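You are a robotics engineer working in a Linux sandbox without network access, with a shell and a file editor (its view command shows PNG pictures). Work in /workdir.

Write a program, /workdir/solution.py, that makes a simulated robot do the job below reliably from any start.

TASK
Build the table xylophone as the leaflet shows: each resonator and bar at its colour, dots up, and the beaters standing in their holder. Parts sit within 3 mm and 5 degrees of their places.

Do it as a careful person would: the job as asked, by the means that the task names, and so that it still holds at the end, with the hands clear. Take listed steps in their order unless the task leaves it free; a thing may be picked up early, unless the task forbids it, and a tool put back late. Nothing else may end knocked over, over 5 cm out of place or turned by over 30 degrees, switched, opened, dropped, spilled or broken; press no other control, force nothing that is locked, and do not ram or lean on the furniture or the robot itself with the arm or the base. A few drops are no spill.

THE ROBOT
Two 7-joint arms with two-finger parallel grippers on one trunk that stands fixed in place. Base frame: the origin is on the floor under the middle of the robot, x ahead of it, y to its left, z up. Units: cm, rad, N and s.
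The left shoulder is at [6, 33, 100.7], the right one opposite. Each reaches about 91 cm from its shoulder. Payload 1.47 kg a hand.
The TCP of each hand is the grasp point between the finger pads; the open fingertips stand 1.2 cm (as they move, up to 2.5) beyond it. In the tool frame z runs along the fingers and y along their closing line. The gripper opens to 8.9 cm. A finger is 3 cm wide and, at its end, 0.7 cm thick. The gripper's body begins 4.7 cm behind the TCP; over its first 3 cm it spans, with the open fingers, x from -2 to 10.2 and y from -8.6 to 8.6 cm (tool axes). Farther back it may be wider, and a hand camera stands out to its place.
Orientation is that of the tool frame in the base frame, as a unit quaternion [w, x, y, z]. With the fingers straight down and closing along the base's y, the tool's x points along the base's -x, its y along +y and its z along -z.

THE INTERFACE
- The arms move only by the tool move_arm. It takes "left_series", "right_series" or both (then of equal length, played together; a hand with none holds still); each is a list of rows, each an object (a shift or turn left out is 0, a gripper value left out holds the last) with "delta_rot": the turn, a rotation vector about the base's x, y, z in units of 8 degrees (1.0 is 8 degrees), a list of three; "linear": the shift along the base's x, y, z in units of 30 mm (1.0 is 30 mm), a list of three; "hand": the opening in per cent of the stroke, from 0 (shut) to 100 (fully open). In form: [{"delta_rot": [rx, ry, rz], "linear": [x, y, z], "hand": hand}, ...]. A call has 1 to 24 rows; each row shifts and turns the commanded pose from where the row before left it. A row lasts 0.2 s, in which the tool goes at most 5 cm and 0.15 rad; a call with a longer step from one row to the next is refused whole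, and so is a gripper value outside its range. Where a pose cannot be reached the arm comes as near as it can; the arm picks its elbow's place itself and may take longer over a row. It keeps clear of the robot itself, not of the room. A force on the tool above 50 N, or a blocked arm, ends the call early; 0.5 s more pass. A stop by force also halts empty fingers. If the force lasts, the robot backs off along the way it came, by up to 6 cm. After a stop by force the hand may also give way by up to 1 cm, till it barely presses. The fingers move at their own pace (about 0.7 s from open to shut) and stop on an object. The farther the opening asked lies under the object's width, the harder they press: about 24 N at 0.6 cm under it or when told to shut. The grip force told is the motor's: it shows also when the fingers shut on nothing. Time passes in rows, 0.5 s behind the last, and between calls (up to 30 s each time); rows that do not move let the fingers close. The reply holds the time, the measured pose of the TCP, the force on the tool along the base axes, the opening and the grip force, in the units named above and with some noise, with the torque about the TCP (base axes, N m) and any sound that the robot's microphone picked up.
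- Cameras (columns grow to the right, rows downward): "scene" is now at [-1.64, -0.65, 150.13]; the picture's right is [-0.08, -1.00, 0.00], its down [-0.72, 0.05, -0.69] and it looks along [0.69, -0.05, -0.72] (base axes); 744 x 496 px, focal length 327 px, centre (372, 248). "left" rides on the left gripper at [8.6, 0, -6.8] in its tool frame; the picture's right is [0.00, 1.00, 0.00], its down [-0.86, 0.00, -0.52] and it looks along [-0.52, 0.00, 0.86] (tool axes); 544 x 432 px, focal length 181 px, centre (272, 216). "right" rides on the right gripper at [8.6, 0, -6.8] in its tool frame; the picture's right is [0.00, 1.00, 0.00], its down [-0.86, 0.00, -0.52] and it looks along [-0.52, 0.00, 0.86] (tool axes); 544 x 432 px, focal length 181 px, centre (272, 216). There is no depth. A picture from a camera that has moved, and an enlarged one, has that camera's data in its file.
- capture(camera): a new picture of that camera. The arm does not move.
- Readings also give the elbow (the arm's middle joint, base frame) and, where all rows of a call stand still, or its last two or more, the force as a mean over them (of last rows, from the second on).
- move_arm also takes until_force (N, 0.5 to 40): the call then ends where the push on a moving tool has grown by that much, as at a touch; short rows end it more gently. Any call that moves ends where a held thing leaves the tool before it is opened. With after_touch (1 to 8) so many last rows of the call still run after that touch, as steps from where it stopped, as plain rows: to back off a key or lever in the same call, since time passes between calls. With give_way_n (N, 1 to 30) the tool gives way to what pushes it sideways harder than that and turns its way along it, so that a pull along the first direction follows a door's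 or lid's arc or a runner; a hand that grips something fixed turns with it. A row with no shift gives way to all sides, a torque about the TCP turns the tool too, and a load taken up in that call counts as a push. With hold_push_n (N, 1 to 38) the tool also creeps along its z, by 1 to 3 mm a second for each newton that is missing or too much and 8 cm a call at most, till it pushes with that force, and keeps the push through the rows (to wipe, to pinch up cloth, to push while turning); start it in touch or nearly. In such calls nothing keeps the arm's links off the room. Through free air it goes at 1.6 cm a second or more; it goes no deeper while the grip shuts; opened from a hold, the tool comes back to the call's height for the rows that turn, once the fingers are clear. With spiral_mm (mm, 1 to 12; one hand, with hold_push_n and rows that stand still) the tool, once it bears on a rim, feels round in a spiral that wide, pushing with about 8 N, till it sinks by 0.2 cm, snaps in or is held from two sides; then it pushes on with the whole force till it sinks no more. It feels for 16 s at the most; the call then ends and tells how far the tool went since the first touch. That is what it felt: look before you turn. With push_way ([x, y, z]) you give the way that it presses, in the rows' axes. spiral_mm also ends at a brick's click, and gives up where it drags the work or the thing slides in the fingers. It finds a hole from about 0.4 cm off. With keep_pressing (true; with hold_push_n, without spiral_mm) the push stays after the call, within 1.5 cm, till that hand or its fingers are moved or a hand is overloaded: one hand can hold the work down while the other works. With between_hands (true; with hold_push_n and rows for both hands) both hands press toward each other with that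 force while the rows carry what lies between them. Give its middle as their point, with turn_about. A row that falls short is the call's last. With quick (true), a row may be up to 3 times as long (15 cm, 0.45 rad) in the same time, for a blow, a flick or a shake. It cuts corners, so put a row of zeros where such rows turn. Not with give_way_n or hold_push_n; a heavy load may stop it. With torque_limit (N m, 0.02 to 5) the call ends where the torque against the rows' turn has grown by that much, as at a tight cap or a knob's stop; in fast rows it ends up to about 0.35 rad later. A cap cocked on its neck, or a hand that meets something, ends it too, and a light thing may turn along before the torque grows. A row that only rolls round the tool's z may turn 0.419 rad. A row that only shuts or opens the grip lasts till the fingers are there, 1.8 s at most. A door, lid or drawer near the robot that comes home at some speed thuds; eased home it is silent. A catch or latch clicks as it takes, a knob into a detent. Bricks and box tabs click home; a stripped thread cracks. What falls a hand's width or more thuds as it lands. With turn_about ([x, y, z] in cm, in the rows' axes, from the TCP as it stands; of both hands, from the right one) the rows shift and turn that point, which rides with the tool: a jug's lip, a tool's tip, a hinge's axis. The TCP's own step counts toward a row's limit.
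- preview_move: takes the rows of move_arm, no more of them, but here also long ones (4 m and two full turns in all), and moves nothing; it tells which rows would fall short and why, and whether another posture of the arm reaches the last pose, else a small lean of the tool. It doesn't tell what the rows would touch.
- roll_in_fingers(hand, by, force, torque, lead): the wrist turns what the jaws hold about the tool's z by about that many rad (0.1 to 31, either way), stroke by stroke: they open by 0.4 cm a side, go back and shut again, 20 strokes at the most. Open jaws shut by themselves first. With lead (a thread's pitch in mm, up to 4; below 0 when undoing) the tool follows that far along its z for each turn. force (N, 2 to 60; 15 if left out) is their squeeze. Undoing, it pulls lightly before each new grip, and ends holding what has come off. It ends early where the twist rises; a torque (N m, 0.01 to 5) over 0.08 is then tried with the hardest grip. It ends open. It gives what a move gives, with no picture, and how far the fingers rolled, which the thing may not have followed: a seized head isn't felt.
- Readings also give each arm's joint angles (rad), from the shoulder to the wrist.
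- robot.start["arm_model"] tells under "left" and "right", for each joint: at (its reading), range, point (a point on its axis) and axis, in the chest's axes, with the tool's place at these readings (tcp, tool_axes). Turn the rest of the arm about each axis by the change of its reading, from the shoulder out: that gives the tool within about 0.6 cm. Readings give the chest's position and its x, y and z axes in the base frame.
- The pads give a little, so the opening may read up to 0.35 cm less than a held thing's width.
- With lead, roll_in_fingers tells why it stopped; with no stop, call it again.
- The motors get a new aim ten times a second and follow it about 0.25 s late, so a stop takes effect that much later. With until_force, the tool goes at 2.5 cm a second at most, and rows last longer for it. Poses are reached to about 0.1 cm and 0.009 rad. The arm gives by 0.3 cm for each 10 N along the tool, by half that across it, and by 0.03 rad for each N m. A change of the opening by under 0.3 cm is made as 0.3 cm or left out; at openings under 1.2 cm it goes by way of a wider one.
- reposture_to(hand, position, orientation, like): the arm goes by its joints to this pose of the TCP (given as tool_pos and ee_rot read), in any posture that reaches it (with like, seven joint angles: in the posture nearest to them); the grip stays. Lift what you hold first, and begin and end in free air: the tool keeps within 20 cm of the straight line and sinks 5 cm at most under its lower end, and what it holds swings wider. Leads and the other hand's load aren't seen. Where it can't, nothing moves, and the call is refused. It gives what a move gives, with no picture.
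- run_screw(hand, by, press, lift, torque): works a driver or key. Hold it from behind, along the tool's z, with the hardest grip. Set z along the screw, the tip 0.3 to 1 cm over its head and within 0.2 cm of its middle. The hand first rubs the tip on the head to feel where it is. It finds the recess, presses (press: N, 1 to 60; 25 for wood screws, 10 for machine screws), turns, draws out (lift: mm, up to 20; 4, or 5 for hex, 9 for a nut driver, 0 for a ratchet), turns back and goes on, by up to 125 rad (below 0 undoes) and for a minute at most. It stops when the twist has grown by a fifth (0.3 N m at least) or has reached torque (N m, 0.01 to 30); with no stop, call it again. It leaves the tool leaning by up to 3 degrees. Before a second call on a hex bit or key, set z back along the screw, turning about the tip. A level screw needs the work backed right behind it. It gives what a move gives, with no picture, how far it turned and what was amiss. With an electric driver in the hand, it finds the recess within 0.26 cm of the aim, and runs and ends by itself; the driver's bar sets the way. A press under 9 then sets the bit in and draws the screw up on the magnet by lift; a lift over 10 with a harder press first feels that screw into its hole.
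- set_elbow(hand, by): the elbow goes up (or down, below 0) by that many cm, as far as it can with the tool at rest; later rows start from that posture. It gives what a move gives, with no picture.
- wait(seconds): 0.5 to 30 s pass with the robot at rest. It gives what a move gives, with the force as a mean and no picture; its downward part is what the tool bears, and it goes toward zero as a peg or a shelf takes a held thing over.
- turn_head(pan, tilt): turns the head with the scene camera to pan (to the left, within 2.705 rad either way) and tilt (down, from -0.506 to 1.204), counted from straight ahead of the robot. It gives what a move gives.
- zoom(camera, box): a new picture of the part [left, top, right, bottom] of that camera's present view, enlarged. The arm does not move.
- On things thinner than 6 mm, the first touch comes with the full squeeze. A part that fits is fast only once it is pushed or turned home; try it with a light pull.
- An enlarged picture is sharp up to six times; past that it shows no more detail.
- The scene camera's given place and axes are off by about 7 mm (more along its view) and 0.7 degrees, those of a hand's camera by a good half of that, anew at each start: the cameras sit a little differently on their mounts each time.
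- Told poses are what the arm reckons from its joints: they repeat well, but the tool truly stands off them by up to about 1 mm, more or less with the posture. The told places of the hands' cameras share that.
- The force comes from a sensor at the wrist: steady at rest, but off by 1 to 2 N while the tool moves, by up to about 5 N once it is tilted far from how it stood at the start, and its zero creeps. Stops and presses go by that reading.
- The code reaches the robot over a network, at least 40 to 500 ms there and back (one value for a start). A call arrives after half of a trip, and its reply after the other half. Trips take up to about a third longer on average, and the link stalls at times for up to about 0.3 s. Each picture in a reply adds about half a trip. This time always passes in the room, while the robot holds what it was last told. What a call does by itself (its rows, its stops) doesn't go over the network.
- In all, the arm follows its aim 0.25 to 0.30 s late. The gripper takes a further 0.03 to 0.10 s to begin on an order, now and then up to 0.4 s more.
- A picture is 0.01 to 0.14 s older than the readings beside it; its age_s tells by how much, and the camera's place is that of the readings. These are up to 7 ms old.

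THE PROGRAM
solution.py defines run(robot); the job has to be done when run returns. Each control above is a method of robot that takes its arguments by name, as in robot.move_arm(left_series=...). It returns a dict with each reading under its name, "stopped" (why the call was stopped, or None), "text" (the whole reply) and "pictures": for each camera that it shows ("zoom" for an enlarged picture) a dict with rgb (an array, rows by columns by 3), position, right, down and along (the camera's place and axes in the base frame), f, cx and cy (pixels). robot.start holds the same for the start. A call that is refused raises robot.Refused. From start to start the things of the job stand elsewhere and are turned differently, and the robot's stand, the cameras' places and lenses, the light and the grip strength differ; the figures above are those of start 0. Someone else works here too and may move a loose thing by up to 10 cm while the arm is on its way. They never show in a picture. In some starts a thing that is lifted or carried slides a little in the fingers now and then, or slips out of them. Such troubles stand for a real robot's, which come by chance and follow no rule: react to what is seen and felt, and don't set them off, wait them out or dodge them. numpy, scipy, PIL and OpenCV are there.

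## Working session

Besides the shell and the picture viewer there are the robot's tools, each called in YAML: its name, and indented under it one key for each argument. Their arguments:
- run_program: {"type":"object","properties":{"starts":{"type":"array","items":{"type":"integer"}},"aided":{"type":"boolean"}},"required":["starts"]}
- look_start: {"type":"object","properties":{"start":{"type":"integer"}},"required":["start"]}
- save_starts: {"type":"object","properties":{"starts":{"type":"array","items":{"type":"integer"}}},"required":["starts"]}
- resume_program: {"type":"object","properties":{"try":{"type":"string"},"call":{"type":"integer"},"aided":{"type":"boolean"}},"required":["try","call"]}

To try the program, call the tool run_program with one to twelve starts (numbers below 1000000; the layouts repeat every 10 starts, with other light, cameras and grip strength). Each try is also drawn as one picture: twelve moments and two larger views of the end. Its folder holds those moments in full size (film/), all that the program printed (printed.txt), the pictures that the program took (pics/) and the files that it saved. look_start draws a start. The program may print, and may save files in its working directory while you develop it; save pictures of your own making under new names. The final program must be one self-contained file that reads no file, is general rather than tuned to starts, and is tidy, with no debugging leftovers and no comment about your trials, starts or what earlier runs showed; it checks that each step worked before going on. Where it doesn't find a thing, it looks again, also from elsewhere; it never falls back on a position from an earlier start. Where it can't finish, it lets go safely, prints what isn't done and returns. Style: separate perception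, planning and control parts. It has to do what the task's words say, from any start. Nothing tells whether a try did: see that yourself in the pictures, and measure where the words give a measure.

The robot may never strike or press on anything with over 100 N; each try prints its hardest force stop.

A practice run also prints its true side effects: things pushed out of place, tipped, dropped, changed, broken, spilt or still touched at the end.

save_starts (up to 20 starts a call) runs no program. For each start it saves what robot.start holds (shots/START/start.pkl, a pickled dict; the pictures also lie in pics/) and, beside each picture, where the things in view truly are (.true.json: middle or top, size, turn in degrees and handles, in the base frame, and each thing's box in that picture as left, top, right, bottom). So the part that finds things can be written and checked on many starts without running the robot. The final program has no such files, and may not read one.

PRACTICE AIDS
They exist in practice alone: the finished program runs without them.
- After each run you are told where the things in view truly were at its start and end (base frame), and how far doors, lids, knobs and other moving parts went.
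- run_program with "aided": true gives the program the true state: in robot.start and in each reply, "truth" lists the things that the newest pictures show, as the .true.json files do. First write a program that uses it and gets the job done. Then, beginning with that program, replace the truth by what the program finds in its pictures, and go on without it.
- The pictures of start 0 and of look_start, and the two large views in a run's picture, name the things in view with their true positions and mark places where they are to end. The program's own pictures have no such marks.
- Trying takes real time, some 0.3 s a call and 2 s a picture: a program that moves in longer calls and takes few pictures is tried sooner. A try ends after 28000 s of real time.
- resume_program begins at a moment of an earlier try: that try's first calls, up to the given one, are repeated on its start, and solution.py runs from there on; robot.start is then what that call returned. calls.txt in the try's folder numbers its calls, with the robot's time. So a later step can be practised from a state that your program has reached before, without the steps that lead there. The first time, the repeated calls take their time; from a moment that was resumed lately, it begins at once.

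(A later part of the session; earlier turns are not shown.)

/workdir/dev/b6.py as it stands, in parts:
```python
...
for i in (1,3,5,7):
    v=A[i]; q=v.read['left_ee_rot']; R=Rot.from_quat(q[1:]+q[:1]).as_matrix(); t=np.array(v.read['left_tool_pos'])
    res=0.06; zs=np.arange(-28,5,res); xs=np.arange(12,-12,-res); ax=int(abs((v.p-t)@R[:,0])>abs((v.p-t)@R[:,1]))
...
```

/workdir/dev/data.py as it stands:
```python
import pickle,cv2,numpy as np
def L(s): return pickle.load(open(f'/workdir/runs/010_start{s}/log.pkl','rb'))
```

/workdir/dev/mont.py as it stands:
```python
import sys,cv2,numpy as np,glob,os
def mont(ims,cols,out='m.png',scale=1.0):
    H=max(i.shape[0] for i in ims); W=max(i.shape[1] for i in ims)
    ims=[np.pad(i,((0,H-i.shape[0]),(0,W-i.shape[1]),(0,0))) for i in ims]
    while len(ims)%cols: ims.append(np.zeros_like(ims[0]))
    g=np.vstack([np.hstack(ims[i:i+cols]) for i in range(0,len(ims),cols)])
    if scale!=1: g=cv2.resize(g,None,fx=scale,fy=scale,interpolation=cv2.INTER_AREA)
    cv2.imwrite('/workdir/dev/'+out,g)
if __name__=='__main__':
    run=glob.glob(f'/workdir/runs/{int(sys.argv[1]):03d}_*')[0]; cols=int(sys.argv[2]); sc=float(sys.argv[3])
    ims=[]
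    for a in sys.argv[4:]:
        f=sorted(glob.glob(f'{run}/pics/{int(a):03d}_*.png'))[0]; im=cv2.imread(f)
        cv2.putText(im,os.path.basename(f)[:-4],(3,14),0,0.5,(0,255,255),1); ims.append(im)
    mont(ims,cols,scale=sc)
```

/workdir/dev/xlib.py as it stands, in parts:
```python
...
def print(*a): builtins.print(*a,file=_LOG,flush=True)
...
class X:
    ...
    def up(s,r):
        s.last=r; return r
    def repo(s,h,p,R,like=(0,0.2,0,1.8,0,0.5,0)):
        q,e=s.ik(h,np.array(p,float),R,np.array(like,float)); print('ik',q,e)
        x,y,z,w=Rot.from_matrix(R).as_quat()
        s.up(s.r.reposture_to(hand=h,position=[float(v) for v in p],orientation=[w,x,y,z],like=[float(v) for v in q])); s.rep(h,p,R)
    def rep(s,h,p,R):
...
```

View /workdir/dev/m1.png

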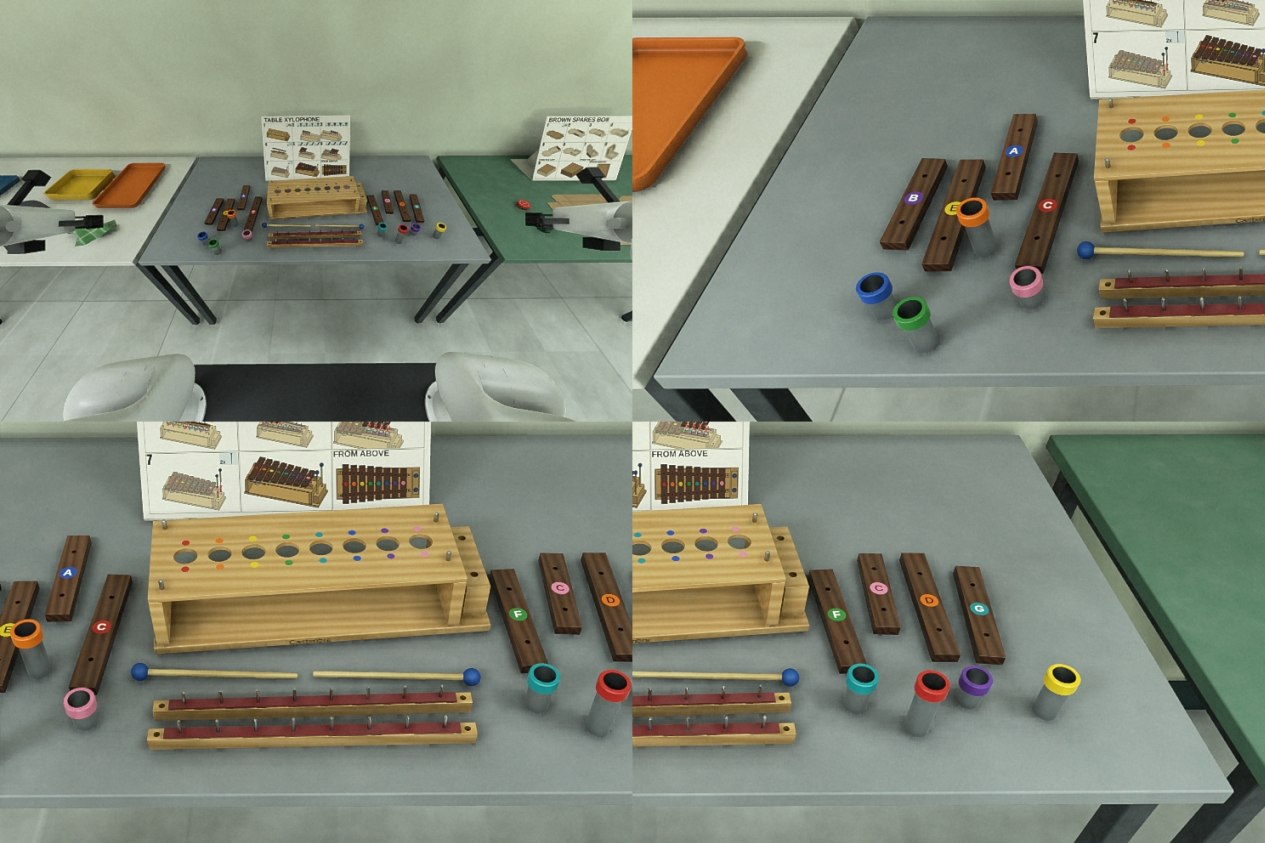

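View /workdir/dev/m2.png

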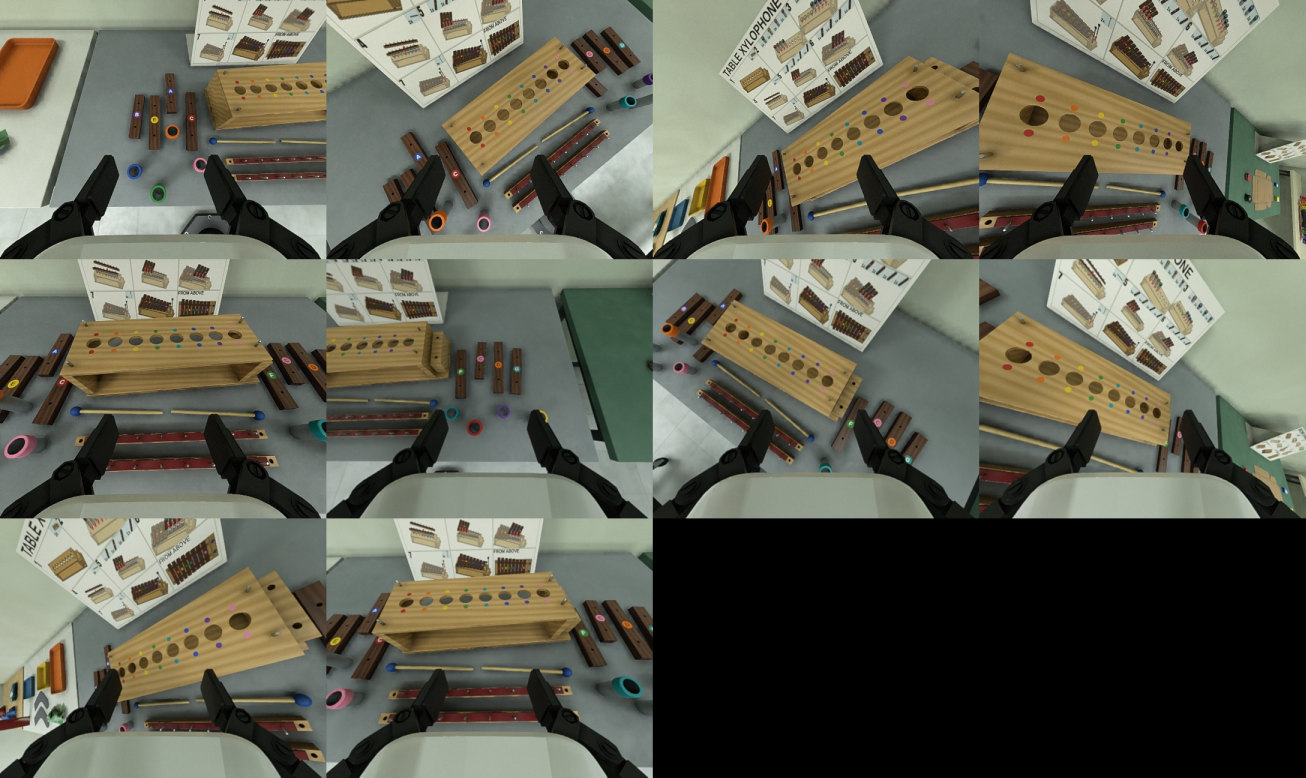

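```bash
mkdir -p /workdir/dev/src; cd /workdir/dev/src
cat > p1_geometry.py <<'E'
"""Builds the table xylophone: resonators, pin rails, bars, then the beaters.

Units are cm, degrees (rad for joints) and N. A pose is a 4x4 matrix.
Parts of this file: geometry, models of the things, perception, planning, control, the job.
"""
from collections import namedtuple
from functools import lru_cache
from itertools import product

import cv2
import numpy as np
from scipy.spatial.transform import Rotation

# ======================================================================================
# Geometry
# ======================================================================================

X, Y, Z = np.eye(3)
inv = np.linalg.inv
norm = np.linalg.norm


def shift(x=0.0, y=0.0, z=0.0):
    pose = np.eye(4)
    pose[:3, 3] = x, y, z
    return pose


def turn(axis, degrees=1.0):
    """The turn about an axis through the origin; the axis' length multiplies the angle."""
    pose = np.eye(4)
    pose[:3, :3] = cv2.Rodrigues(np.radians(degrees) * np.asarray(axis, float))[0]
    return pose


def unit(vectors):
    return vectors / np.maximum(norm(vectors, axis=-1, keepdims=True), 1e-9)


def moved(pose, points):
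    return points @ pose[:3, :3].T + pose[:3, 3]


def nudged(pose, step):
    """The pose shifted by step[:3] and turned on the spot by the rotation vector step[3:]."""
    result = turn(step[3:]) @ pose
    result[:3, 3] = pose[:3, 3] + step[:3]
    return result


def step_between(start, end):
    """The step that nudges start into end."""
    rotation = Rotation.from_matrix(end[:3, :3] @ start[:3, :3].T)
    return np.r_[end[:3, 3] - start[:3, 3], rotation.as_rotvec(degrees=True)]


def gap_between(start, end):
    """Distance and angle between two poses."""
    step = step_between(start, end)
    return norm(step[:3]), norm(step[3:])


def poses_along(waypoints, length, angle):
    """Poses from the first waypoint to the last, at most a length and an angle apart."""
    poses = [waypoints[0]]
    for start, end in zip(waypoints, waypoints[1:]):
        step = step_between(start, end)
        count = int(np.ceil(max(norm(step[:3]) / length, norm(step[3:]) / angle, 1e-3)))
        poses += [nudged(start, step * (i + 1) / count) for i in range(count)]
    return poses


Solid = namedtuple("Solid", "pose half round")


def box(xs, ys, zs):
    limits = np.array([xs, ys, zs], float)
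    return Solid(shift(*limits.mean(axis=1)), np.ptp(limits, axis=1) / 2, False)


def cylinder(radius, zs, x=0.0, y=0.0):
    return box((x - radius, x + radius), (y - radius, y + radius), zs)._replace(round=True)


def posed(pose, solids, grow=0.0):
    return [Solid(pose @ solid.pose, solid.half + grow, solid.round) for solid in solids]


def skin(solid, spacing):
    """Points all over the surface of a solid."""
    counts = np.ceil(2 * solid.half / spacing).astype(int) + 1
    grid = np.array(list(product(*[np.linspace(-1, 1, count) for count in counts])))
    grid = grid[np.abs(grid).max(axis=1) == 1]
    if solid.round:
        grid[:, :2] = unit(grid[:, :2]) * np.abs(grid[:, :2]).max(axis=1, keepdims=True)
    return moved(solid.pose, grid * solid.half)


class Solids:
    """Boxes and cylinders that answer for many points at once."""

    def __init__(self, solids):
        poses = np.array([solid.pose for solid in solids])
        self.centres, self.axes = poses[:, :3, 3], poses[:, :3, :3]
        self.halves = np.array([solid.half for solid in solids])
        self.round = np.array([solid.round for solid in solids])

    def _beyond(self, points, which):
        local = np.abs((points[None] - self.centres[which, None]) @ self.axes[which])
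        is_round = self.round[which]
        local[is_round, :, 0] = np.hypot(local[is_round, :, 0], local[is_round, :, 1])
        local[is_round, :, 1] = -1e3
        beyond = local - self.halves[which, None]
        return norm(np.maximum(beyond, 0), axis=2) + np.minimum(beyond.max(axis=2), 0)

    def distance(self, points, limit):
        """Distance of each point from the nearest solid, at most limit; negative inside."""
        middle = (points.min(axis=0) + points.max(axis=0)) / 2
        radius = norm(points - middle, axis=1).max()
        near = np.flatnonzero(self._beyond(middle[None], slice(None))[:, 0] < radius + limit)
        return self._beyond(points, near).min(axis=0, initial=limit)

    def hide(self, eye, points):
        """Which points a solid hides from the eye."""
        origin = (eye - self.centres[:, None]) @ self.axes
        ray = (points - eye) @ self.axes + 1e-9
        half = self.halves[:, None]
        middle, width = -origin / ray, np.abs(half / ray)
        square = (ray[..., :2] ** 2).sum(axis=2)
        nearest = -(origin[..., :2] * ray[..., :2]).sum(axis=2) / square
        chord = nearest ** 2 - ((origin[..., :2] ** 2).sum(axis=2) - half[..., 0] ** 2) / square
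        middle[self.round, :, :2] = nearest[self.round, :, None]
        width[self.round, :, :2] = (np.sign(chord) * np.sqrt(np.abs(chord)))[self.round, :, None]
        enter, leave = (middle - width).max(axis=2), (middle + width).min(axis=2)
        return ((enter < leave) & (enter < 1) & (leave > 0)).any(axis=0)

E
cat > p2_things.py <<'E'

# ======================================================================================
# Models of the things
# ======================================================================================

COLOURS = ("red", "orange", "yellow", "green", "teal", "blue", "purple", "pink")

# Hue and its tolerance, then the ranges of saturation and of brightness (the table's is 1).
PAINTS = {
    "red": (3, 9, 0.62, 1.0, 0.25, 9.0),
    "orange": (26, 8, 0.68, 1.0, 0.3, 9.0),
    "yellow": (52, 8, 0.62, 1.0, 0.4, 9.0),
    "green": (122, 22, 0.35, 1.0, 0.2, 9.0),
    "teal": (180, 16, 0.4, 1.0, 0.2, 9.0),
    "blue": (219, 14, 0.42, 1.0, 0.2, 9.0),
    "purple": (267, 18, 0.35, 1.0, 0.2, 9.0),
    "pink": (338, 16, 0.2, 0.52, 0.5, 9.0),
    "wood": (41, 8, 0.28, 0.62, 0.55, 9.0),
    "rosewood": (22, 11, 0.3, 0.65, 0.2, 1.1),
    "felt": (0, 9, 0.45, 0.8, 0.25, 1.3),
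    "grey": (0, 180, 0.0, 0.18, 0.35, 9.0),
    "white": (0, 180, 0.0, 0.14, 1.3, 9.0),
    "dark": (0, 180, 0.0, 1.0, 0.0, 0.35),
}
PAINT_NAMES = list(PAINTS)

# A point of an outline, with the direction to the side on which the paint lies.
EDGE = np.dtype([("point", float, 3), ("along", float, 3), ("inward", float, 3), ("paint", int)])
# Points that show a paint (or, unless present, anything else) where their normals face the eye.
Patch = namedtuple("Patch", "points normals paint present")


def edges(points, along, inward, paint):
    result = np.empty(len(points), EDGE)
    result["point"], result["along"], result["inward"] = points, along, inward
    result["paint"] = PAINT_NAMES.index(paint)
    return result


def moved_edges(pose, outline):
    result = outline.copy()
    result["point"] = moved(pose, outline["point"])
    for field in ("along", "inward"):
        result[field] = outline[field] @ pose[:3, :3].T
    return result


def spokes(count):
    angles = (np.arange(count) + 0.5) * 2 * np.pi / count
    return np.c_[np.cos(angles), np.sin(angles), np.zeros(count)]


def lattice(xs, ys, zs):
    return np.array(list(product(*map(np.atleast_1d, (xs, ys, zs)))), float)


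def line_edges(start, end, inward, paint, spacing=0.5):
    count = max(int(norm(end - start) / spacing), 3)
    shares = np.linspace(0, 1, count + 2)[1:-1, None]
    return edges(start + shares * (end - start), unit(end - start), inward, paint)


def ring_edges(eye, centre, radius, paint, count=16, outside=False):
    """A circle on a face that looks up, with the paint inside or outside it."""
    out = spokes(count if eye[2] > centre[2] else 0)
    return edges(centre + radius * out, np.cross(Z, out), out if outside else -out, paint)


def silhouette(eye, solid, paint, spacing=0.5):
    """The outline of a solid as the eye sees it."""
    eye, half, found = moved(inv(solid.pose), eye), solid.half, []
    if solid.round:
        radius, out = half[0], spokes(int(24 * half[0]))
        for side in (-1, 1):
            rim = out[(out @ eye > radius) != (side * eye[2] > half[2])]
            points = radius * rim + side * half[2] * Z
            found.append(edges(points, np.cross(Z, rim), -points, paint))
            if norm(eye[:2]) > 1.05 * radius:
                angle = np.arctan2(eye[1], eye[0]) + side * np.arccos(radius / norm(eye[:2]))
                flank = radius * np.array([np.cos(angle), np.sin(angle), 0])
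                found.append(line_edges(flank - half * Z, flank + half * Z, -flank, paint, spacing))
    else:
        for axis, first, second in product(range(3), (-1, 1), (-1, 1)):
            signs = np.roll([0, first, second], axis)
            if (signs * eye > half).sum() == 1:
                reach = half * (signs == 0)
                found.append(line_edges(signs * half - reach, signs * half + reach, -signs * half, paint, spacing))
    return moved_edges(solid.pose, np.concatenate(found or [np.empty(0, EDGE)]))


def ball_edges(eye, radius, paint):
    towards, sine = unit(eye), radius / norm(eye)
    across = unit(np.cross(towards, np.eye(3)[np.abs(towards).argmin()]))
    out = spokes(32) @ np.array([across, np.cross(towards, across), towards])
    points = radius * (sine * towards + np.sqrt(1 - sine ** 2) * out)
    return edges(points, np.cross(towards, out), -out, paint)


class Thing:
    """A rigid thing whose pose is kept relative to its holder: None, the frame or an arm.

    Each kind gives its solids, its outline, the patches that tell it from other things, a
    key point with its paint, and the rests: how it can lie on a table at height zero.
    """

    def __init__(self, name):
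        self.name, self.holder, self.local = name, None, None

    @property
    def pose(self):
        return self.local if self.holder is None else self.holder.pose @ self.local

    def put(self, pose, holder=None):
        self.holder = holder
        self.local = pose if holder is None else inv(holder.pose) @ pose

    def forget(self):
        self.holder = self.local = None


class Frame(Thing):
    """Origin: top of the deck, amid the row of holes; x points away, y towards the red end."""

    HEIGHT, SPACING, DOT_X = 9.54, 4.2, 2.5
    POSTS = ((5.66, 17.39), (3.84, -17.39))
    HOLDER_HOLE = np.array([3.6, -21.1, -3.0])

    def __init__(self):
        super().__init__("frame")
        self.deck = box((-7.38, 7.38), (-19.0, 19.0), (-1.0, 0))
        self.solids = [self.deck, box((-7.3, 7.3), (-18.6, 18.6), (-8.3, -1.0)),
                       box((-7.8, 7.8), (-23.0, 19.4), (-self.HEIGHT, -8.3)),
                       box((-6.0, 6.0), (-22.6, -19.6), (-8.3, self.HOLDER_HOLE[2]))]
        self.solids += [cylinder(0.3, (0, 1.28), side * x, y) for x, y in self.POSTS for side in (-1, 1)]
        self.patches = [Patch(lattice((-self.DOT_X, self.DOT_X), self.slot(k), 0), Z, colour, True)
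                        for k, colour in enumerate(COLOURS)]
        self.patches.append(Patch(lattice((-6.8, 6.8), np.linspace(-18, 18, 7), 0), Z, "wood", True))
        self.key = np.array([self.DOT_X, self.slot(4), 0]), COLOURS[4]
        self.rests = [shift(z=self.HEIGHT)]

    @classmethod
    def slot(cls, index):
        return (3.5 - index) * cls.SPACING

    def outline(self, eye):
        found = [silhouette(eye, self.deck, "wood", 1.0)]
        for side in (-1, 1):
            found.append(ring_edges(eye, self.HOLDER_HOLE * (side, 1, 1), 0.5, "dark"))
            found += [ring_edges(eye, np.array([side * self.DOT_X, self.slot(k), 0]), 0.5, colour)
                      for k, colour in enumerate(COLOURS)]
        return np.concatenate(found)


class Leaflet(Thing):
    """Origin: middle of the lower edge; z runs up the sheet, which faces -x."""

    WIDTH, HEIGHT, LEAN = 43.2, 35.0, 15.0

    def __init__(self):
        super().__init__("leaflet")
        side = self.WIDTH / 2
        self.solids = [box((0, 0.2), (-side, side), (0, self.HEIGHT))]
        heights = np.linspace(8, self.HEIGHT - 1, 8)
        self.patches = [Patch(lattice(0, sign * (side + margin), heights), -X, "white", margin < 0)
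                        for sign in (-1, 1) for margin in (-0.6, 0.8)]
        self.key = np.array([0, side - 0.6, 12.0]), "white"
        self.rests = [turn(Y, self.LEAN)]

    def outline(self, eye):
        return silhouette(eye, self.solids[0], "white", 1.0)


class Resonator(Thing):
    """Origin: middle of the collar's top; z points up."""

    LENGTHS = (8.2, 7.3, 6.5, 6.1, 5.4, 4.8, 4.3, 4.0)
    RADIUS, TUBE, MOUTH, COLLAR = 1.74, 1.4, 1.26, 1.4

    def __init__(self, index):
        super().__init__(f"{COLOURS[index]} resonator")
        self.index, self.colour, self.length = index, COLOURS[index], self.LENGTHS[index]
        self.solids = [cylinder(self.RADIUS, (-self.COLLAR, -0.06)), cylinder(self.TUBE, (-self.length, -self.COLLAR))]
        out = spokes(16)
        self.patches = [Patch(1.5 * out, Z, self.colour, True), Patch(0.8 * out, Z, self.colour, False),
                        Patch(self.RADIUS * out - 0.7 * Z, out, self.colour, True),
                        Patch(self.TUBE * out - (self.length - 0.5) * Z, out, "grey", True)]
        self.key = -0.3 * Z, self.colour
        slope = np.degrees(np.arctan2(self.RADIUS - self.TUBE, self.length - self.COLLAR))
        self.rests = [shift(z=self.length), shift(z=self.RADIUS + 0.08) @ turn(Y, slope - 90)]

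    def outline(self, eye):
        return np.concatenate([silhouette(eye, self.solids[0], self.colour, 0.3),
                               silhouette(eye, self.solids[1], "grey"),
                               ring_edges(eye, np.zeros(3), self.MOUTH, self.colour, 32, outside=True)])


class Rail(Thing):
    """Origin: middle of the underside; y runs along it."""

    HALF_LENGTH, HALF_WIDTH, WOOD, FELT, TOP = 18.4, 0.8, 1.7, 1.85, 4.08
    HOLE_Y, PIN_SPACING, PIN = 17.415, 4.206, 0.2

    def __init__(self, number):
        super().__init__(f"pin rail {number + 1}")
        self.solids = [box((-self.HALF_WIDTH, self.HALF_WIDTH), (-self.HALF_LENGTH, self.HALF_LENGTH), (0, self.WOOD)),
                       box((-0.74, 0.74), (-16.6, 16.6), (self.WOOD, self.FELT))]
        self.solids += [cylinder(self.PIN, (self.FELT, self.TOP), y=(k - 3.5) * self.PIN_SPACING) for k in range(8)]
        ys = np.arange(-3, 4) * self.PIN_SPACING
        self.patches = [Patch(lattice(0, np.r_[ys, -16, 16], self.FELT), Z, "felt", True),
                        Patch(lattice((-0.55, 0.55), (-17.9, -17.1, 17.1, 17.9), self.WOOD), Z, "wood", True),
                        Patch(lattice(0, (-19.2, 19.2), self.WOOD), Z, "felt", False)]
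        self.patches += [Patch(lattice(side * self.HALF_WIDTH, ys * 1.4, 0.8), side * X, "wood", True) for side in (-1, 1)]
        self.key = self.FELT * Z, "felt"
        self.rests = [np.eye(4)]

    def outline(self, eye):
        found = [silhouette(eye, self.solids[0], "wood"), silhouette(eye, self.solids[1], "felt")]
        found += [silhouette(eye, pin, "grey", 0.4) for pin in self.solids[2:]]
        found += [ring_edges(eye, np.array([0, y, self.WOOD]), 0.37, "wood", outside=True)
                  for y in (-self.HOLE_Y, self.HOLE_Y)]
        return np.concatenate(found)


class Bar(Thing):
    """Origin: middle of the dot; x runs along it, away from the player."""

    HALF_WIDTH, THICKNESS, DOT = 1.6, 1.4, 1.17

    def __init__(self, index):
        super().__init__(f"{COLOURS[index]} bar")
        self.index, self.colour = index, COLOURS[index]
        half = self.half_length = 10.0 - 0.4 * index
        self.hole_x = 0.552 * half
        self.solids = [box((-half, half), (-self.HALF_WIDTH, self.HALF_WIDTH), (-self.THICKNESS, 0))]
        xs = np.array([-half + 0.5, -0.72 * half, -2.2, 2.2, 0.72 * half, half - 0.5])
        self.patches = [Patch(0.92 * spokes(12), Z, self.colour, True),
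                        Patch(lattice(xs, (-1.1, 1.1), 0), Z, "rosewood", True)]
        self.key = np.zeros(3), self.colour
        self.rests = [shift(z=self.THICKNESS)]

    def outline(self, eye):
        found = [silhouette(eye, self.solids[0], "rosewood", 0.3), ring_edges(eye, np.zeros(3), self.DOT, self.colour, 40)]
        found += [ring_edges(eye, side * self.hole_x * X, 0.33, "dark") for side in (-1, 1)]
        return np.concatenate(found)


class Beater(Thing):
    """Origin: middle of the ball; the stick runs down -z."""

    BALL, STICK, LENGTH = 1.1, 0.4, 19.05

    def __init__(self, number):
        super().__init__(f"beater {number + 1}")
        self.solids = [cylinder(self.STICK, (-self.LENGTH, -self.BALL)), cylinder(0.9, (-0.9, 0.9))]
        self.patches = [Patch(0.5 * np.r_[np.eye(3), -np.eye(3)], None, "blue", True),
                        Patch(lattice(0, 0, np.linspace(-18.3, -2.5, 16)), None, "wood", True)]
        self.key = np.zeros(3), "blue"
        slope = np.degrees(np.arcsin((self.BALL - self.STICK) / self.LENGTH))
        self.rests = [shift(z=self.BALL) @ turn(Y, slope - 90)]

    def outline(self, eye):
        return np.concatenate([silhouette(eye, self.solids[0], "wood", 0.3), ball_edges(eye, self.BALL, "blue")])


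def finger_tip(width):
    """How far the fingertips stand beyond the TCP at an opening."""
    return np.sqrt(5.5 ** 2 - (width / 2 - 0.9) ** 2) - 3.0


def link(start, end, depth, thickness):
    """A bar of the finger linkage between two points (y, z) of the tool frame."""
    start, end = np.r_[0, start], np.r_[0, end]
    pose = shift(*(start + end) / 2) @ turn(X, np.degrees(np.arctan2(*(end - start)[:0:-1])))
    return Solid(pose, np.array([depth, norm(end - start) + thickness, thickness]) / 2, False)


@lru_cache(maxsize=None)
def gripper(width):
    """The solids of the fingers and of the rest of the hand at an opening, in the tool frame."""
    tip, half = finger_tip(width), width / 2
    elbow = (half + 4.2 - 0.9 * (width / 8.9) ** 4, tip - 7.5)
    finger = [box((-1.5, 1.5), (half, half + 0.7), (tip - 5.0, tip)),
              box((-1.0, 1.0), (half + 0.7, half + 1.2), (tip - 4.0, tip - 0.9))]
    linkage = [link((half + 0.9, tip - 4.6), elbow, 2.8, 1.3), link(elbow, (4.5, -10.5), 2.0, 1.2),
               link((half + 0.9, tip - 4.8), (1.6, -7.5), 2.8, 1.2)]
    body = [box((-3.0, 3.0), (-5.1, 5.1), (-8.0, -4.7)), box((-3.75, 3.75), (-5.1, 5.1), (-15.0, -8.0)),
            box((-5.6, -3.2), (-2.0, 2.0), (-12.0, -8.4)), cylinder(4.5, (-26.0, -15.0)),
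            box((3.7, 10.8), (-1.4, 1.4), (-12.0, -7.2))]
    mirror = turn(Z, 180)
    return finger + posed(mirror, finger), linkage + posed(mirror, linkage) + body

E
cat > p3_perception.py <<'E'

# ======================================================================================
# Perception
# ======================================================================================

PAINT_TABLE = np.array(list(PAINTS.values()), np.float32)
DARK = PAINT_NAMES.index("dark")


def likeness(colours, paint):
    """From 0 to 1: how well balanced colours (rows, columns, 3) match a paint, or one per row."""
    hue, saturation, value = cv2.split(cv2.cvtColor(colours, cv2.COLOR_RGB2HSV))
    middle, spread, dullest, richest, darkest, brightest = PAINT_TABLE[np.atleast_1d(paint)].T[:, :, None]
    off_hue = np.abs((hue - middle + 180) % 360 - 180)
    return (np.clip(2.4 - 1.4 * off_hue / spread, 0, 1)
            * np.clip(1 + np.minimum(saturation - dullest, richest - saturation) / 0.12, 0, 1)
            * np.clip(1 + np.minimum(value - darkest, brightest - value) / 0.2, 0, 1))


class View:
    """One picture with its camera's pose, corrected by the error of the camera's mount."""

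    def __init__(self, picture, mount, blockers=()):
        axes = np.c_[picture["right"], picture["down"], picture["along"]]
        self.told = shift(*picture["position"])
        self.told[:3, :3] = Rotation.from_matrix(axes).as_matrix()
        self.pose = self.told @ mount
        self.focal, self.centre = picture["f"], np.array([picture["cx"], picture["cy"]]) - 0.5
        self.image = cv2.GaussianBlur(picture["rgb"].astype(np.float32), (0, 0), 0.7)
        self.size = np.array(self.image.shape[1::-1])
        self.blockers, self.maps = list(blockers), {}
        self.covered = self._mask(self.blockers)

    @property
    def eye(self):
        return self.pose[:3, 3]

    def project(self, points):
        """Pixels and depths of points."""
        local = (points - self.eye) @ self.pose[:3, :3]
        depth = np.maximum(local[..., 2], 1e-3)
        return self.focal * local[..., :2] / depth[..., None] + self.centre, depth

    def on_plane(self, pixels, height):
        rays = np.c_[(pixels - self.centre) / self.focal, np.ones(len(pixels))] @ self.pose[:3, :3].T
        rays = rays[rays[:, 2] < -0.05]
        return self.eye + rays * ((height - self.eye[2]) / rays[:, 2:])

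    def _mask(self, solids):
        mask = np.zeros(self.image.shape[:2], np.uint8)
        for solid in solids:
            pixels, depth = self.project(skin(solid, 3.0))
            if (depth > 0.5).sum() > 2:
                cv2.fillConvexPoly(mask, cv2.convexHull(np.rint(pixels[depth > 0.5]).astype(np.int32)), 1)
        return mask > 0

    def cells(self, points):
        """Index of the pixel of each point, and whether that pixel shows the room."""
        pixels = np.rint(np.clip(self.project(points)[0], -1, 1e4)).astype(int)
        inside = ((pixels >= 0) & (pixels < self.size)).all(axis=-1)
        index = np.where(inside, pixels[..., 1] * self.size[0] + pixels[..., 0], 0)
        return index, inside & ~self.covered.ravel()[index]

    def table_colour(self, table_height):
        """The colour of the bare table, or None where too little of it is in view."""
        index, shown = self.cells(lattice(np.arange(52, 90), np.arange(-56, 57), table_height))
        colours = self.image.reshape(-1, 3)[index[shown]]
        colours = colours[colours.min(axis=1) > np.maximum(0.68 * colours.max(axis=1), 35)]
        return np.median(colours, axis=0) if len(colours) > 150 else None

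    def balance(self, table_colour):
        self.image /= table_colour.astype(np.float32)

    def paint_map(self, paint):
        if paint not in self.maps:
            self.maps[paint] = likeness(self.image, PAINT_NAMES.index(paint))
        return self.maps[paint]


def agreement(view, thing, poses):
    """For each pose: from 0 to 1, how well the view shows the thing's patches there."""
    axes, origins = poses[:, :3, :3].transpose(0, 2, 1), poses[:, None, :3, 3]
    logs, weights = 0.0, 0.0
    for patch in thing.patches:
        points = patch.points @ axes + origins
        index, shown = view.cells(points)
        facing = np.ones_like(shown)
        if patch.normals is not None:
            normals = np.broadcast_to(patch.normals, patch.points.shape) @ axes
            facing = (normals * unit(view.eye - points)).sum(axis=2) > 0.25
        match = view.paint_map(patch.paint).ravel()[index]
        match = np.where(shown, match if patch.present else 1 - match, 0.55)
        weight = np.minimum(facing.sum(axis=1) / 2, 1)
        logs += weight * np.log(0.03 + (match * facing).sum(axis=1) / np.maximum(facing.sum(axis=1), 1))
        weights += weight
    return np.exp(logs / np.maximum(weights, 1e-6)) * (weights > 0)


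def guesses(view, thing, table_height, region):
    """Resting poses of the thing, best first, that put its key point on its key paint."""
    key, paint = thing.key
    pixels = np.argwhere((view.paint_map(paint) > 0.6) & ~view.covered)[:, ::-1]
    radius = max(norm(patch.points - key, axis=1).max() for patch in thing.patches)
    turns = np.array([turn(Z, yaw) for yaw in np.linspace(0, 360, int(12 * radius), endpoint=False)])
    found = []
    for rest in thing.rests:
        spots = view.on_plane(pixels, table_height + moved(rest, key)[2])
        spots = np.unique(np.round(spots[region(spots)] / 0.4) * 0.4, axis=0) if len(spots) else spots
        turned = turns @ shift(*-moved(rest, key)) @ rest
        for chunk in np.array_split(spots, len(spots) // 100 + 1) if len(spots) else ():
            poses = np.repeat(turned[None], len(chunk), axis=0)
            poses[:, :, :2, 3] += chunk[:, None, :2]
            poses[:, :, 2, 3] = table_height + rest[2, 3]
            scores = agreement(view, thing, poses.reshape(-1, 4, 4)).reshape(len(chunk), -1)
            found += [(row.max(), options[row.argmax()]) for row, options in zip(scores, poses)]
    return sorted(found, key=lambda guess: -guess[0])


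Marks = namedtuple("Marks", "view points pixels normals sought")


def find_marks(view, outline, pose, blockers, reach):
    """Looks up to reach cm to each side of an outline for the edges of its paints."""
    world = moved_edges(pose, outline)
    pixels, depth = view.project(world["point"])
    keep = (depth > 2) & ((pixels > 4) & (pixels < view.size - 5)).all(axis=1)
    keep[keep] = ~blockers.hide(view.eye, world["point"][keep])
    outline, world, pixels, depth = outline[keep], world[keep], pixels[keep], depth[keep]
    if not keep.any():
        return Marks(view, outline["point"], pixels, pixels, 0)
    along, inward = (view.project(world["point"] + 0.01 * unit(world[field]))[0] - pixels for field in ("along", "inward"))
    normals = unit(along[:, ::-1] * (1, -1))
    normals *= -np.sign((normals * inward).sum(axis=1, keepdims=True))
    span = np.clip(reach * view.focal / depth, 1.5, 45)[:, None]
    offsets = np.arange(-2 * int(span.max()) - 8, 2 * int(span.max()) + 9) / 2
    across = (pixels[:, None] + offsets[:, None] * normals[:, None]).astype(np.float32)
    colours = cv2.remap(view.image, across, None, cv2.INTER_LINEAR, borderMode=cv2.BORDER_REPLICATE)
    match, light = likeness(colours, outline["paint"]), colours.max(axis=2) + 0.03
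    drop = match[:, :-8] - match[:, 8:]
    drop = np.where(outline["paint"][:, None] == DARK, 1.4 * (0.9 - light[:, :-8] / light[:, 8:]), drop)
    slope = norm(colours[:, 5:-3] - colours[:, 3:-5], axis=2)
    offsets = offsets[4:-4]
    peak = (slope >= np.roll(slope, 1, axis=1)) & (slope >= np.roll(slope, -1, axis=1)) & (np.abs(offsets) <= span)
    merit = peak * np.sqrt(slope) * (drop > 0.3) * drop * (1 - 0.4 * (offsets / span) ** 2)
    rows, best = np.arange(len(merit)), merit[:, 1:-1].argmax(axis=1) + 1
    before, top, after = (slope[rows, best + i] for i in (-1, 0, 1))
    offset = offsets[best] + 0.25 * (before - after) / np.minimum(before - 2 * top + after, -1e-6)
    good = merit[rows, best] > 0.05
    return Marks(view, outline["point"][good], (pixels + offset[:, None] * normals)[good], normals[good], len(good))


def misfit(marks, pose):
    """How far each mark lies off the outline (cm), its noise, and its change with a nudge."""
    view, points = marks.view, moved(pose, marks.points)
    pixels, depth = view.project(points)
    errors = ((marks.pixels - pixels) * marks.normals).sum(axis=1) * depth / view.focal
    slant = ((pixels - view.centre) * marks.normals).sum(axis=1) / view.focal
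    gradient = np.c_[marks.normals, -slant] @ view.pose[:3, :3].T
    change = np.c_[gradient, np.radians(np.cross(points - pose[:3, 3], gradient))]
    return errors, np.hypot(0.025, 0.4 * depth / view.focal), change


Fit = namedtuple("Fit", "pose support count marks")


def fit_outline(views, outline_for, pose, doubt, solids_for, reach, axes=np.eye(3)):
    """Fits a pose to the edges in the views.

    doubt is the spread of the given pose: shifts along and turns about the given axes.
    support tells which share of the outline that should be in sight was found in its place.
    """
    prior = np.kron(np.eye(2), axes.T) / np.asarray(doubt, float)[:, None]
    guess = pose
    for scope in np.geomspace(reach, 0.1, 3 + int(reach > 0.4) + int(reach > 0.9)):
        marks = [find_marks(view, outline_for(moved(inv(pose), view.eye)), pose,
                            Solids(solids_for(pose) + view.blockers), scope) for view in views]
        for _ in range(4):
            errors, noise, change = map(np.concatenate, zip(*[misfit(m, pose) for m in marks]))
            weights = 1 / (2 * noise * np.hypot(1, errors / np.hypot(noise, scope / 4)))
            system = np.r_[change * weights[:, None], prior]
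            wanted = np.r_[errors * weights, prior @ step_between(pose, guess)]
            pose = nudged(pose, np.linalg.lstsq(system, wanted, rcond=None)[0])
    count = int((np.abs(errors) < 2 * noise).sum())
    return Fit(pose, count / max(sum(m.sought for m in marks), 1), count, marks)

E
cd ..; cat > lib.py <<'E'
import glob,sys,types
def load(n=9):
    src=''.join(open(f).read() for f in sorted(glob.glob('/workdir/dev/src/p*.py'))[:n])
    open('/workdir/dev/built.py','w').write(src)
    import importlib, built; importlib.reload(built); return built
E
cat > viz.py <<'E'
import cv2,numpy as np
def base(view,gain=110):
    return np.clip(view.image*gain,0,255).astype(np.uint8)[:,:,::-1].copy()
def dots(im,px,col,r=0.8,S=1):
    for u in px:
        if np.abs(u).max()<5000: cv2.circle(im,tuple(int(round(((a+.5)*S-.5)*16)) for a in u),int(r*16),col,-1,cv2.LINE_AA,4)
def draw(B,view,fits,S=1,im=None):
    if im is None:
        im=base(view)
        if S!=1: im=cv2.resize(im,None,fx=S,fy=S,interpolation=cv2.INTER_CUBIC)
    for f in fits:
        for m in f.marks:
            if m.view is view and len(m.points):
                e,n,_=B.misfit(m,f.pose); ok=abs(e)<2*n
                dots(im,m.pixels[ok],(0,255,0),S=S); dots(im,m.pixels[~ok],(0,0,255),S=S)
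    return im
E
cat > t1.py <<'E'
import lib; B=lib.load(); from built import *
from data import L; import viz,time,pickle
from mont import mont
np.set_printoptions(precision=2,suppress=True,linewidth=170)
ims=[]
for run,idx in ((8,None),(5,None)):
    log=pickle.load(open(__import__('glob').glob(f'/workdir/runs/{run:03d}_*')[0]+'/log.pkl','rb'))
    seen=set()
    for l in log:
        if l['cam']!='left' or l['pic']['f']>190: continue
        r=l['read']; w=round(r['left_width'],1)
        if round(w) in seen: continue
        seen.add(round(w))
        q=r['left_ee_rot']; T=shift(*r['left_tool_pos']); T[:3,:3]=Rotation.from_quat(q[1:]+q[:1]).as_matrix()
        f,b=gripper(w); v=View(l['pic'],shift(0.11,-0.35,-0.16),posed(T,f+b))
        im=l['pic']['rgb'][:,:,::-1].copy(); c,_=cv2.findContours(v.covered.astype(np.uint8),cv2.RETR_LIST,cv2.CHAIN_APPROX_NONE); cv2.drawContours(im,c,-1,(0,255,0),1)
        cv2.putText(im,str(w),(5,20),0,0.7,(0,0,255),2); ims.append(im[150:])
print(len(ims)); mont(ims[:6],2,scale=1.15)
E
python3 t1.py
```

```text
7
```

View /workdir/dev/m.png

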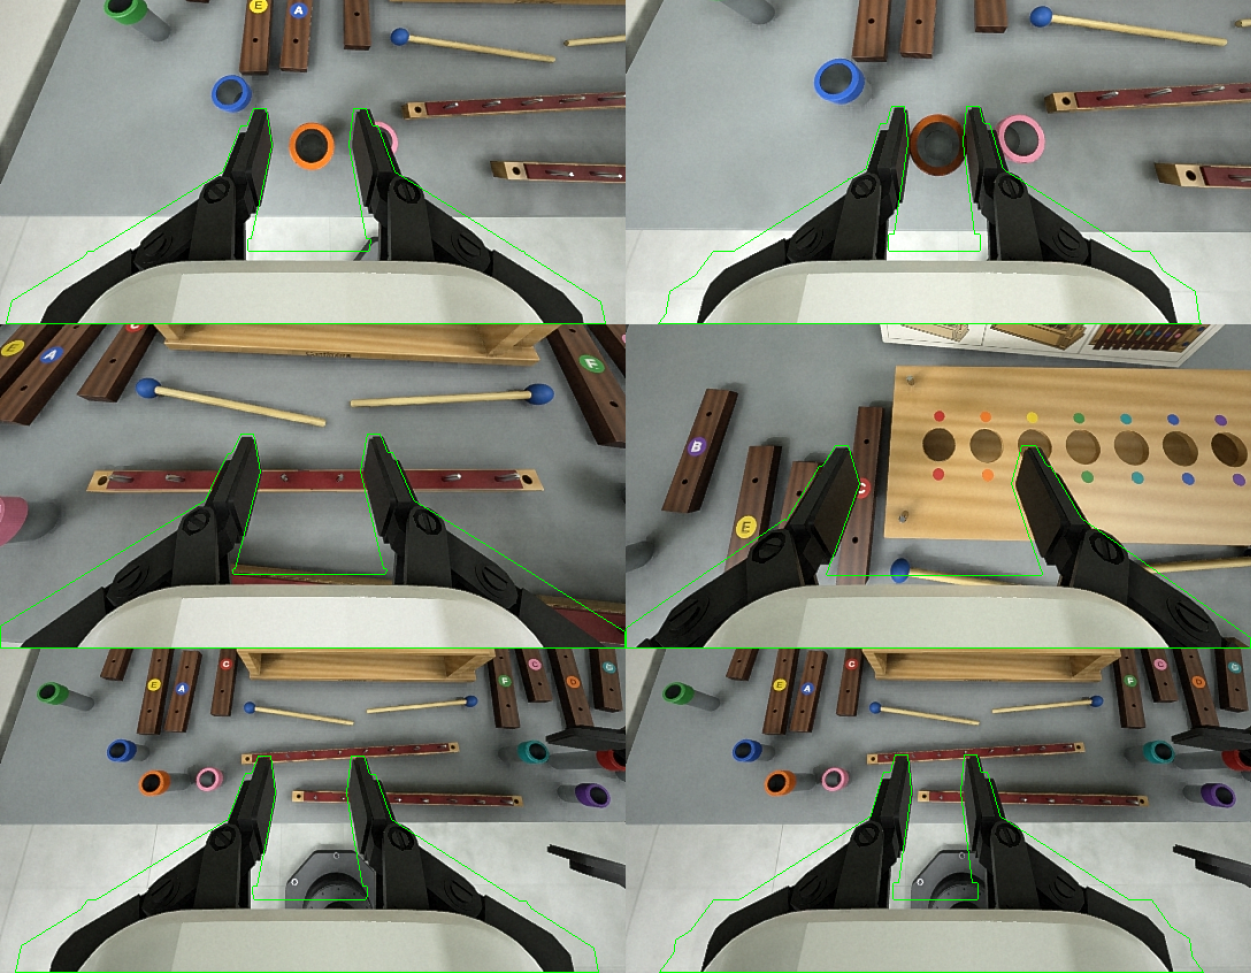

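```bash
cd /workdir/dev; cat >> src/p3_perception.py <<'E'

def calibrate(views, frame):
    """Finds one camera's mount error and the frame's pose from views that differ in direction."""
    doubt = np.array([0.5, 0.5, 0.5, 0.5, 0.5, 0.5, 2.0, 2.0, 2.0, 0.03, 0.03, 2.0])
    values, start = np.zeros(12), frame.pose
    sighted = [fit_outline([view], frame.outline, start, (1, 1, 1, 0.7, 0.7, 1), lambda pose: posed(pose, frame.solids, -0.04), 1.2)
               for view in views]
    marks = [fit.marks[0] for fit in sighted if fit.support > 0.4 and fit.count > 50]

    def errors(values):
        found = [values / doubt]
        for seen in marks:
            seen.view.pose = seen.view.told @ nudged(np.eye(4), values[:6])
            error, noise, _ = misfit(seen, nudged(start, values[6:]))
            found.append(np.arctan(error / noise / 3))
        return np.concatenate(found)

    values = least_squares(errors, values).x
    return nudged(np.eye(4), values[:6]), nudged(start, values[6:]), len(marks)

E
sed -i 's/^from scipy.spatial.transform import Rotation/from scipy.optimize import least_squares\nfrom scipy.spatial.transform import Rotation/' src/p1_geometry.py
cat > t2.py <<'E'
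import lib; B=lib.load(); from built import *
from data import L; import viz,time,pickle,json
from mont import mont
np.set_printoptions(precision=2,suppress=True,linewidth=170)
def tool(l):
    h=l['cam']; r=l['read']; q=r[h+'_ee_rot']; T=shift(*r[h+'_tool_pos']); T[:3,:3]=Rotation.from_quat(q[1:]+q[:1]).as_matrix(); return T,round(r[h+'_width'],1)
def mk(l,mount=np.eye(4),tc=None):
    bl=[]
    if l['cam']!='scene': T,w=tool(l); f,b=gripper(w); bl=posed(T,f+b,0.05)
    v=View(l['pic'],mount,bl); v.tc=v.table_colour(74); v.balance(v.tc if v.tc is not None else tc); v.cam=l['cam']; return v
def yaw(T): return np.degrees(np.arctan2(T[1,0],T[0,0]))
region=lambda p:(p[:,0]>45)&(p[:,0]<105)&(abs(p[:,1])<62)
if __name__=='__main__':
  out={}
  for s in range(10,20):
    log=L(s); V=[mk(l) for l in log]; F=Frame(); t=time.time()
    g=max((guesses(V[2],F,h,region)[:1] for h in np.arange(66,83,2.0)),key=lambda g:g[0][0] if g else 0)[0]
    f=fit_outline([V[2]],F.outline,g[1],(2,2,2,0.5,0.5,3),lambda p:posed(p,F.solids,-0.04),1.0)
    print(s,round(g[0],2),g[1][:3,3],f.pose[:3,3],round(yaw(f.pose),2),round(f.support,2),f.count,round(time.time()-t,1))
    P=shift(*f.pose[:3,3])@turn(Z,yaw(f.pose)); F.put(P); out[s]={}
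    for cam,idx in (('left',[5,6,7]),('right',[10,11,12])):
        t=time.time(); m,p,n=calibrate([V[i] for i in idx],F); F.put(p); out[s][cam]=m
        print('   ',cam,step_between(np.eye(4),m),p[:3,3],round(yaw(p),2),n,round(time.time()-t,1),[ (V[i].tc/V[i].tc[1])[[0,2]] for i in idx[:2]])
    out[s]['frame']=p
  pickle.dump(out,open('cal.pkl','wb'))
E
python3 t2.py
```

```text
10 1.03 [81.95  2.56 85.54] [83.01  2.62 84.88] -1.25 0.81 323 1.5
    left [-0.02  0.31  0.93  0.02 -0.38  0.43] [82.03  2.4  83.67] -1.19 3 0.2 [array([0.96, 0.94], dtype=float32), array([0.97, 0.93], dtype=float32)]
    right [ 0.31 -0.09 -0.13  0.11 -0.13 -0.39] [82.09  2.25 83.47] -1.09 3 0.1 [array([0.96, 0.92], dtype=float32), array([0.97, 0.93], dtype=float32)]
11 0.93 [81.95  2.16 85.54] [82.91  2.38 84.67] -1.68 0.84 334 1.5
    left [-0.05  0.08  0.52  0.1  -0.3  -0.27] [82.21  2.45 83.42] -2.34 3 0.1 [array([1.03, 0.92], dtype=float32), array([1.04, 0.92], dtype=float32)]
    right [-0.32 -0.19 -0.42  0.02 -0.3   0.13] [82.34  2.61 83.39] -2.31 3 0.1 [array([0.99, 0.92], dtype=float32), array([0.99, 0.92], dtype=float32)]
12 1.03 [78.4   4.22 83.54] [78.87  4.11 83.06] -2.97 0.84 335 1.2
    left [-0.25 -0.2   0.5  -0.15 -0.22 -0.43] [78.11  3.03 83.33] -3.18 3 0.1 [array([1.05, 0.88], dtype=float32), array([1.06, 0.88], dtype=float32)]
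    right [ 0.11  0.16 -0.6   0.47  0.24  0.35] [78.1   2.62 83.42] -3.51 3 0.1 [array([0.96, 0.9 ], dtype=float32), array([0.98, 0.89], dtype=float32)]
13 1.03 [78.11  1.45 81.54] [77.43  1.48 82.25] 5.42 0.87 345 1.3
    left [-0.07  0.06  0.05  0.3   0.44  0.13] [78.42  1.26 83.6 ] 5.06 1 0.1 [array([0.93, 0.96], dtype=float32), array([0.94, 0.94], dtype=float32)]
    right [ 0.12 -0.07 -0.46 -0.24 -0.21  0.23] [78.95  1.15 83.48] 4.84 3 0.1 [array([0.93, 0.96], dtype=float32), array([0.93, 0.94], dtype=float32)]
14 1.03 [83.5   3.3  83.54] [83.46  3.06 83.49] -0.31 0.84 332 1.4
    left [ 0.24  0.35  0.03 -0.12 -0.05 -0.44] [83.48  2.05 83.37] -1.22 3 0.1 [array([0.93, 0.94], dtype=float32), array([0.95, 0.95], dtype=float32)]
    right [ 0.09 -0.02 -0.12  0.08  0.15  0.04] [83.44  2.13 83.36] -1.46 3 0.1 [array([0.92, 0.98], dtype=float32), array([0.93, 0.96], dtype=float32)]
15 1.03 [77.5   1.7  83.54] [77.38  1.64 83.68] 0.4 0.87 345 1.5
    left [ 0.06  0.14 -0.55  0.08 -0.48 -0.2 ] [77.08  1.12 83.51] 0.57 3 0.1 [array([1.  , 0.89], dtype=float32), array([1.02, 0.9 ], dtype=float32)]
    right [-0.14  0.18 -0.24  0.37  0.27  0.11] [77.28  1.04 83.45] 0.22 3 0.1 [array([1.  , 0.92], dtype=float32), array([1.01, 0.91], dtype=float32)]
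16 1.03 [78.65  3.24 83.54] [79.05  3.37 83.26] 2.31 0.84 334 1.2
    left [-0.1   0.05  0.11 -0.1  -0.02 -0.02] [78.47  1.08 83.96] 1.36 1 0.1 [array([0.96, 0.93], dtype=float32), array([0.97, 0.93], dtype=float32)]
    right [ 0.42  0.46  0.34 -0.12 -0.17  0.02] [78.55  1.04 83.53] 1.73 3 0.1 [array([0.98, 0.93], dtype=float32), array([0.99, 0.93], dtype=float32)]
17 0.98 [78.3   2.9  81.54] [77.44  2.75 82.45] 0.07 0.86 344 1.2
    left [-0.4   0.03 -0.16  0.61 -0.33 -0.21] [78.59  3.05 83.43] -0.14 2 0.1 [array([0.96, 0.94], dtype=float32), array([0.98, 0.93], dtype=float32)]
    right [ 0.26  0.27  0.67 -0.   -0.03  0.05] [78.76  2.69 83.39] -0.23 3 0.1 [array([1.  , 0.94], dtype=float32), array([1.  , 0.95], dtype=float32)]
18 1.03 [77.9  -0.7  83.54] [77.81 -0.82 83.71] 0.78 0.87 347 1.1
    left [-0.43  0.15  0.32 -0.01 -0.    0.11] [77.88  0.63 83.5 ] 1.14 3 0.1 [array([0.97, 0.96], dtype=float32), array([0.98, 0.95], dtype=float32)]
    right [-0.08 -0.15  0.89 -0.27 -0.15  0.4 ] [77.96  0.75 83.5 ] 1.36 3 0.1 [array([1.02, 0.91], dtype=float32), array([1.02, 0.9 ], dtype=float32)]
19 1.03 [82.79  2.46 83.54] [82.06  2.29 84.17] 9.56 0.83 330 1.1
    left [ 0.23  0.04  0.33 -0.   -0.22 -0.12] [82.43  2.36 83.35] 10.01 3 0.1 [array([0.99, 0.96], dtype=float32), array([0.99, 0.95], dtype=float32)]
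    right [ 0.1  -0.17 -0.52  0.23 -0.4   0.25] [82.63  2.36 83.37] 9.81 3 0.1 [array([0.97, 0.97], dtype=float32), array([0.97, 0.96], dtype=float32)]
```

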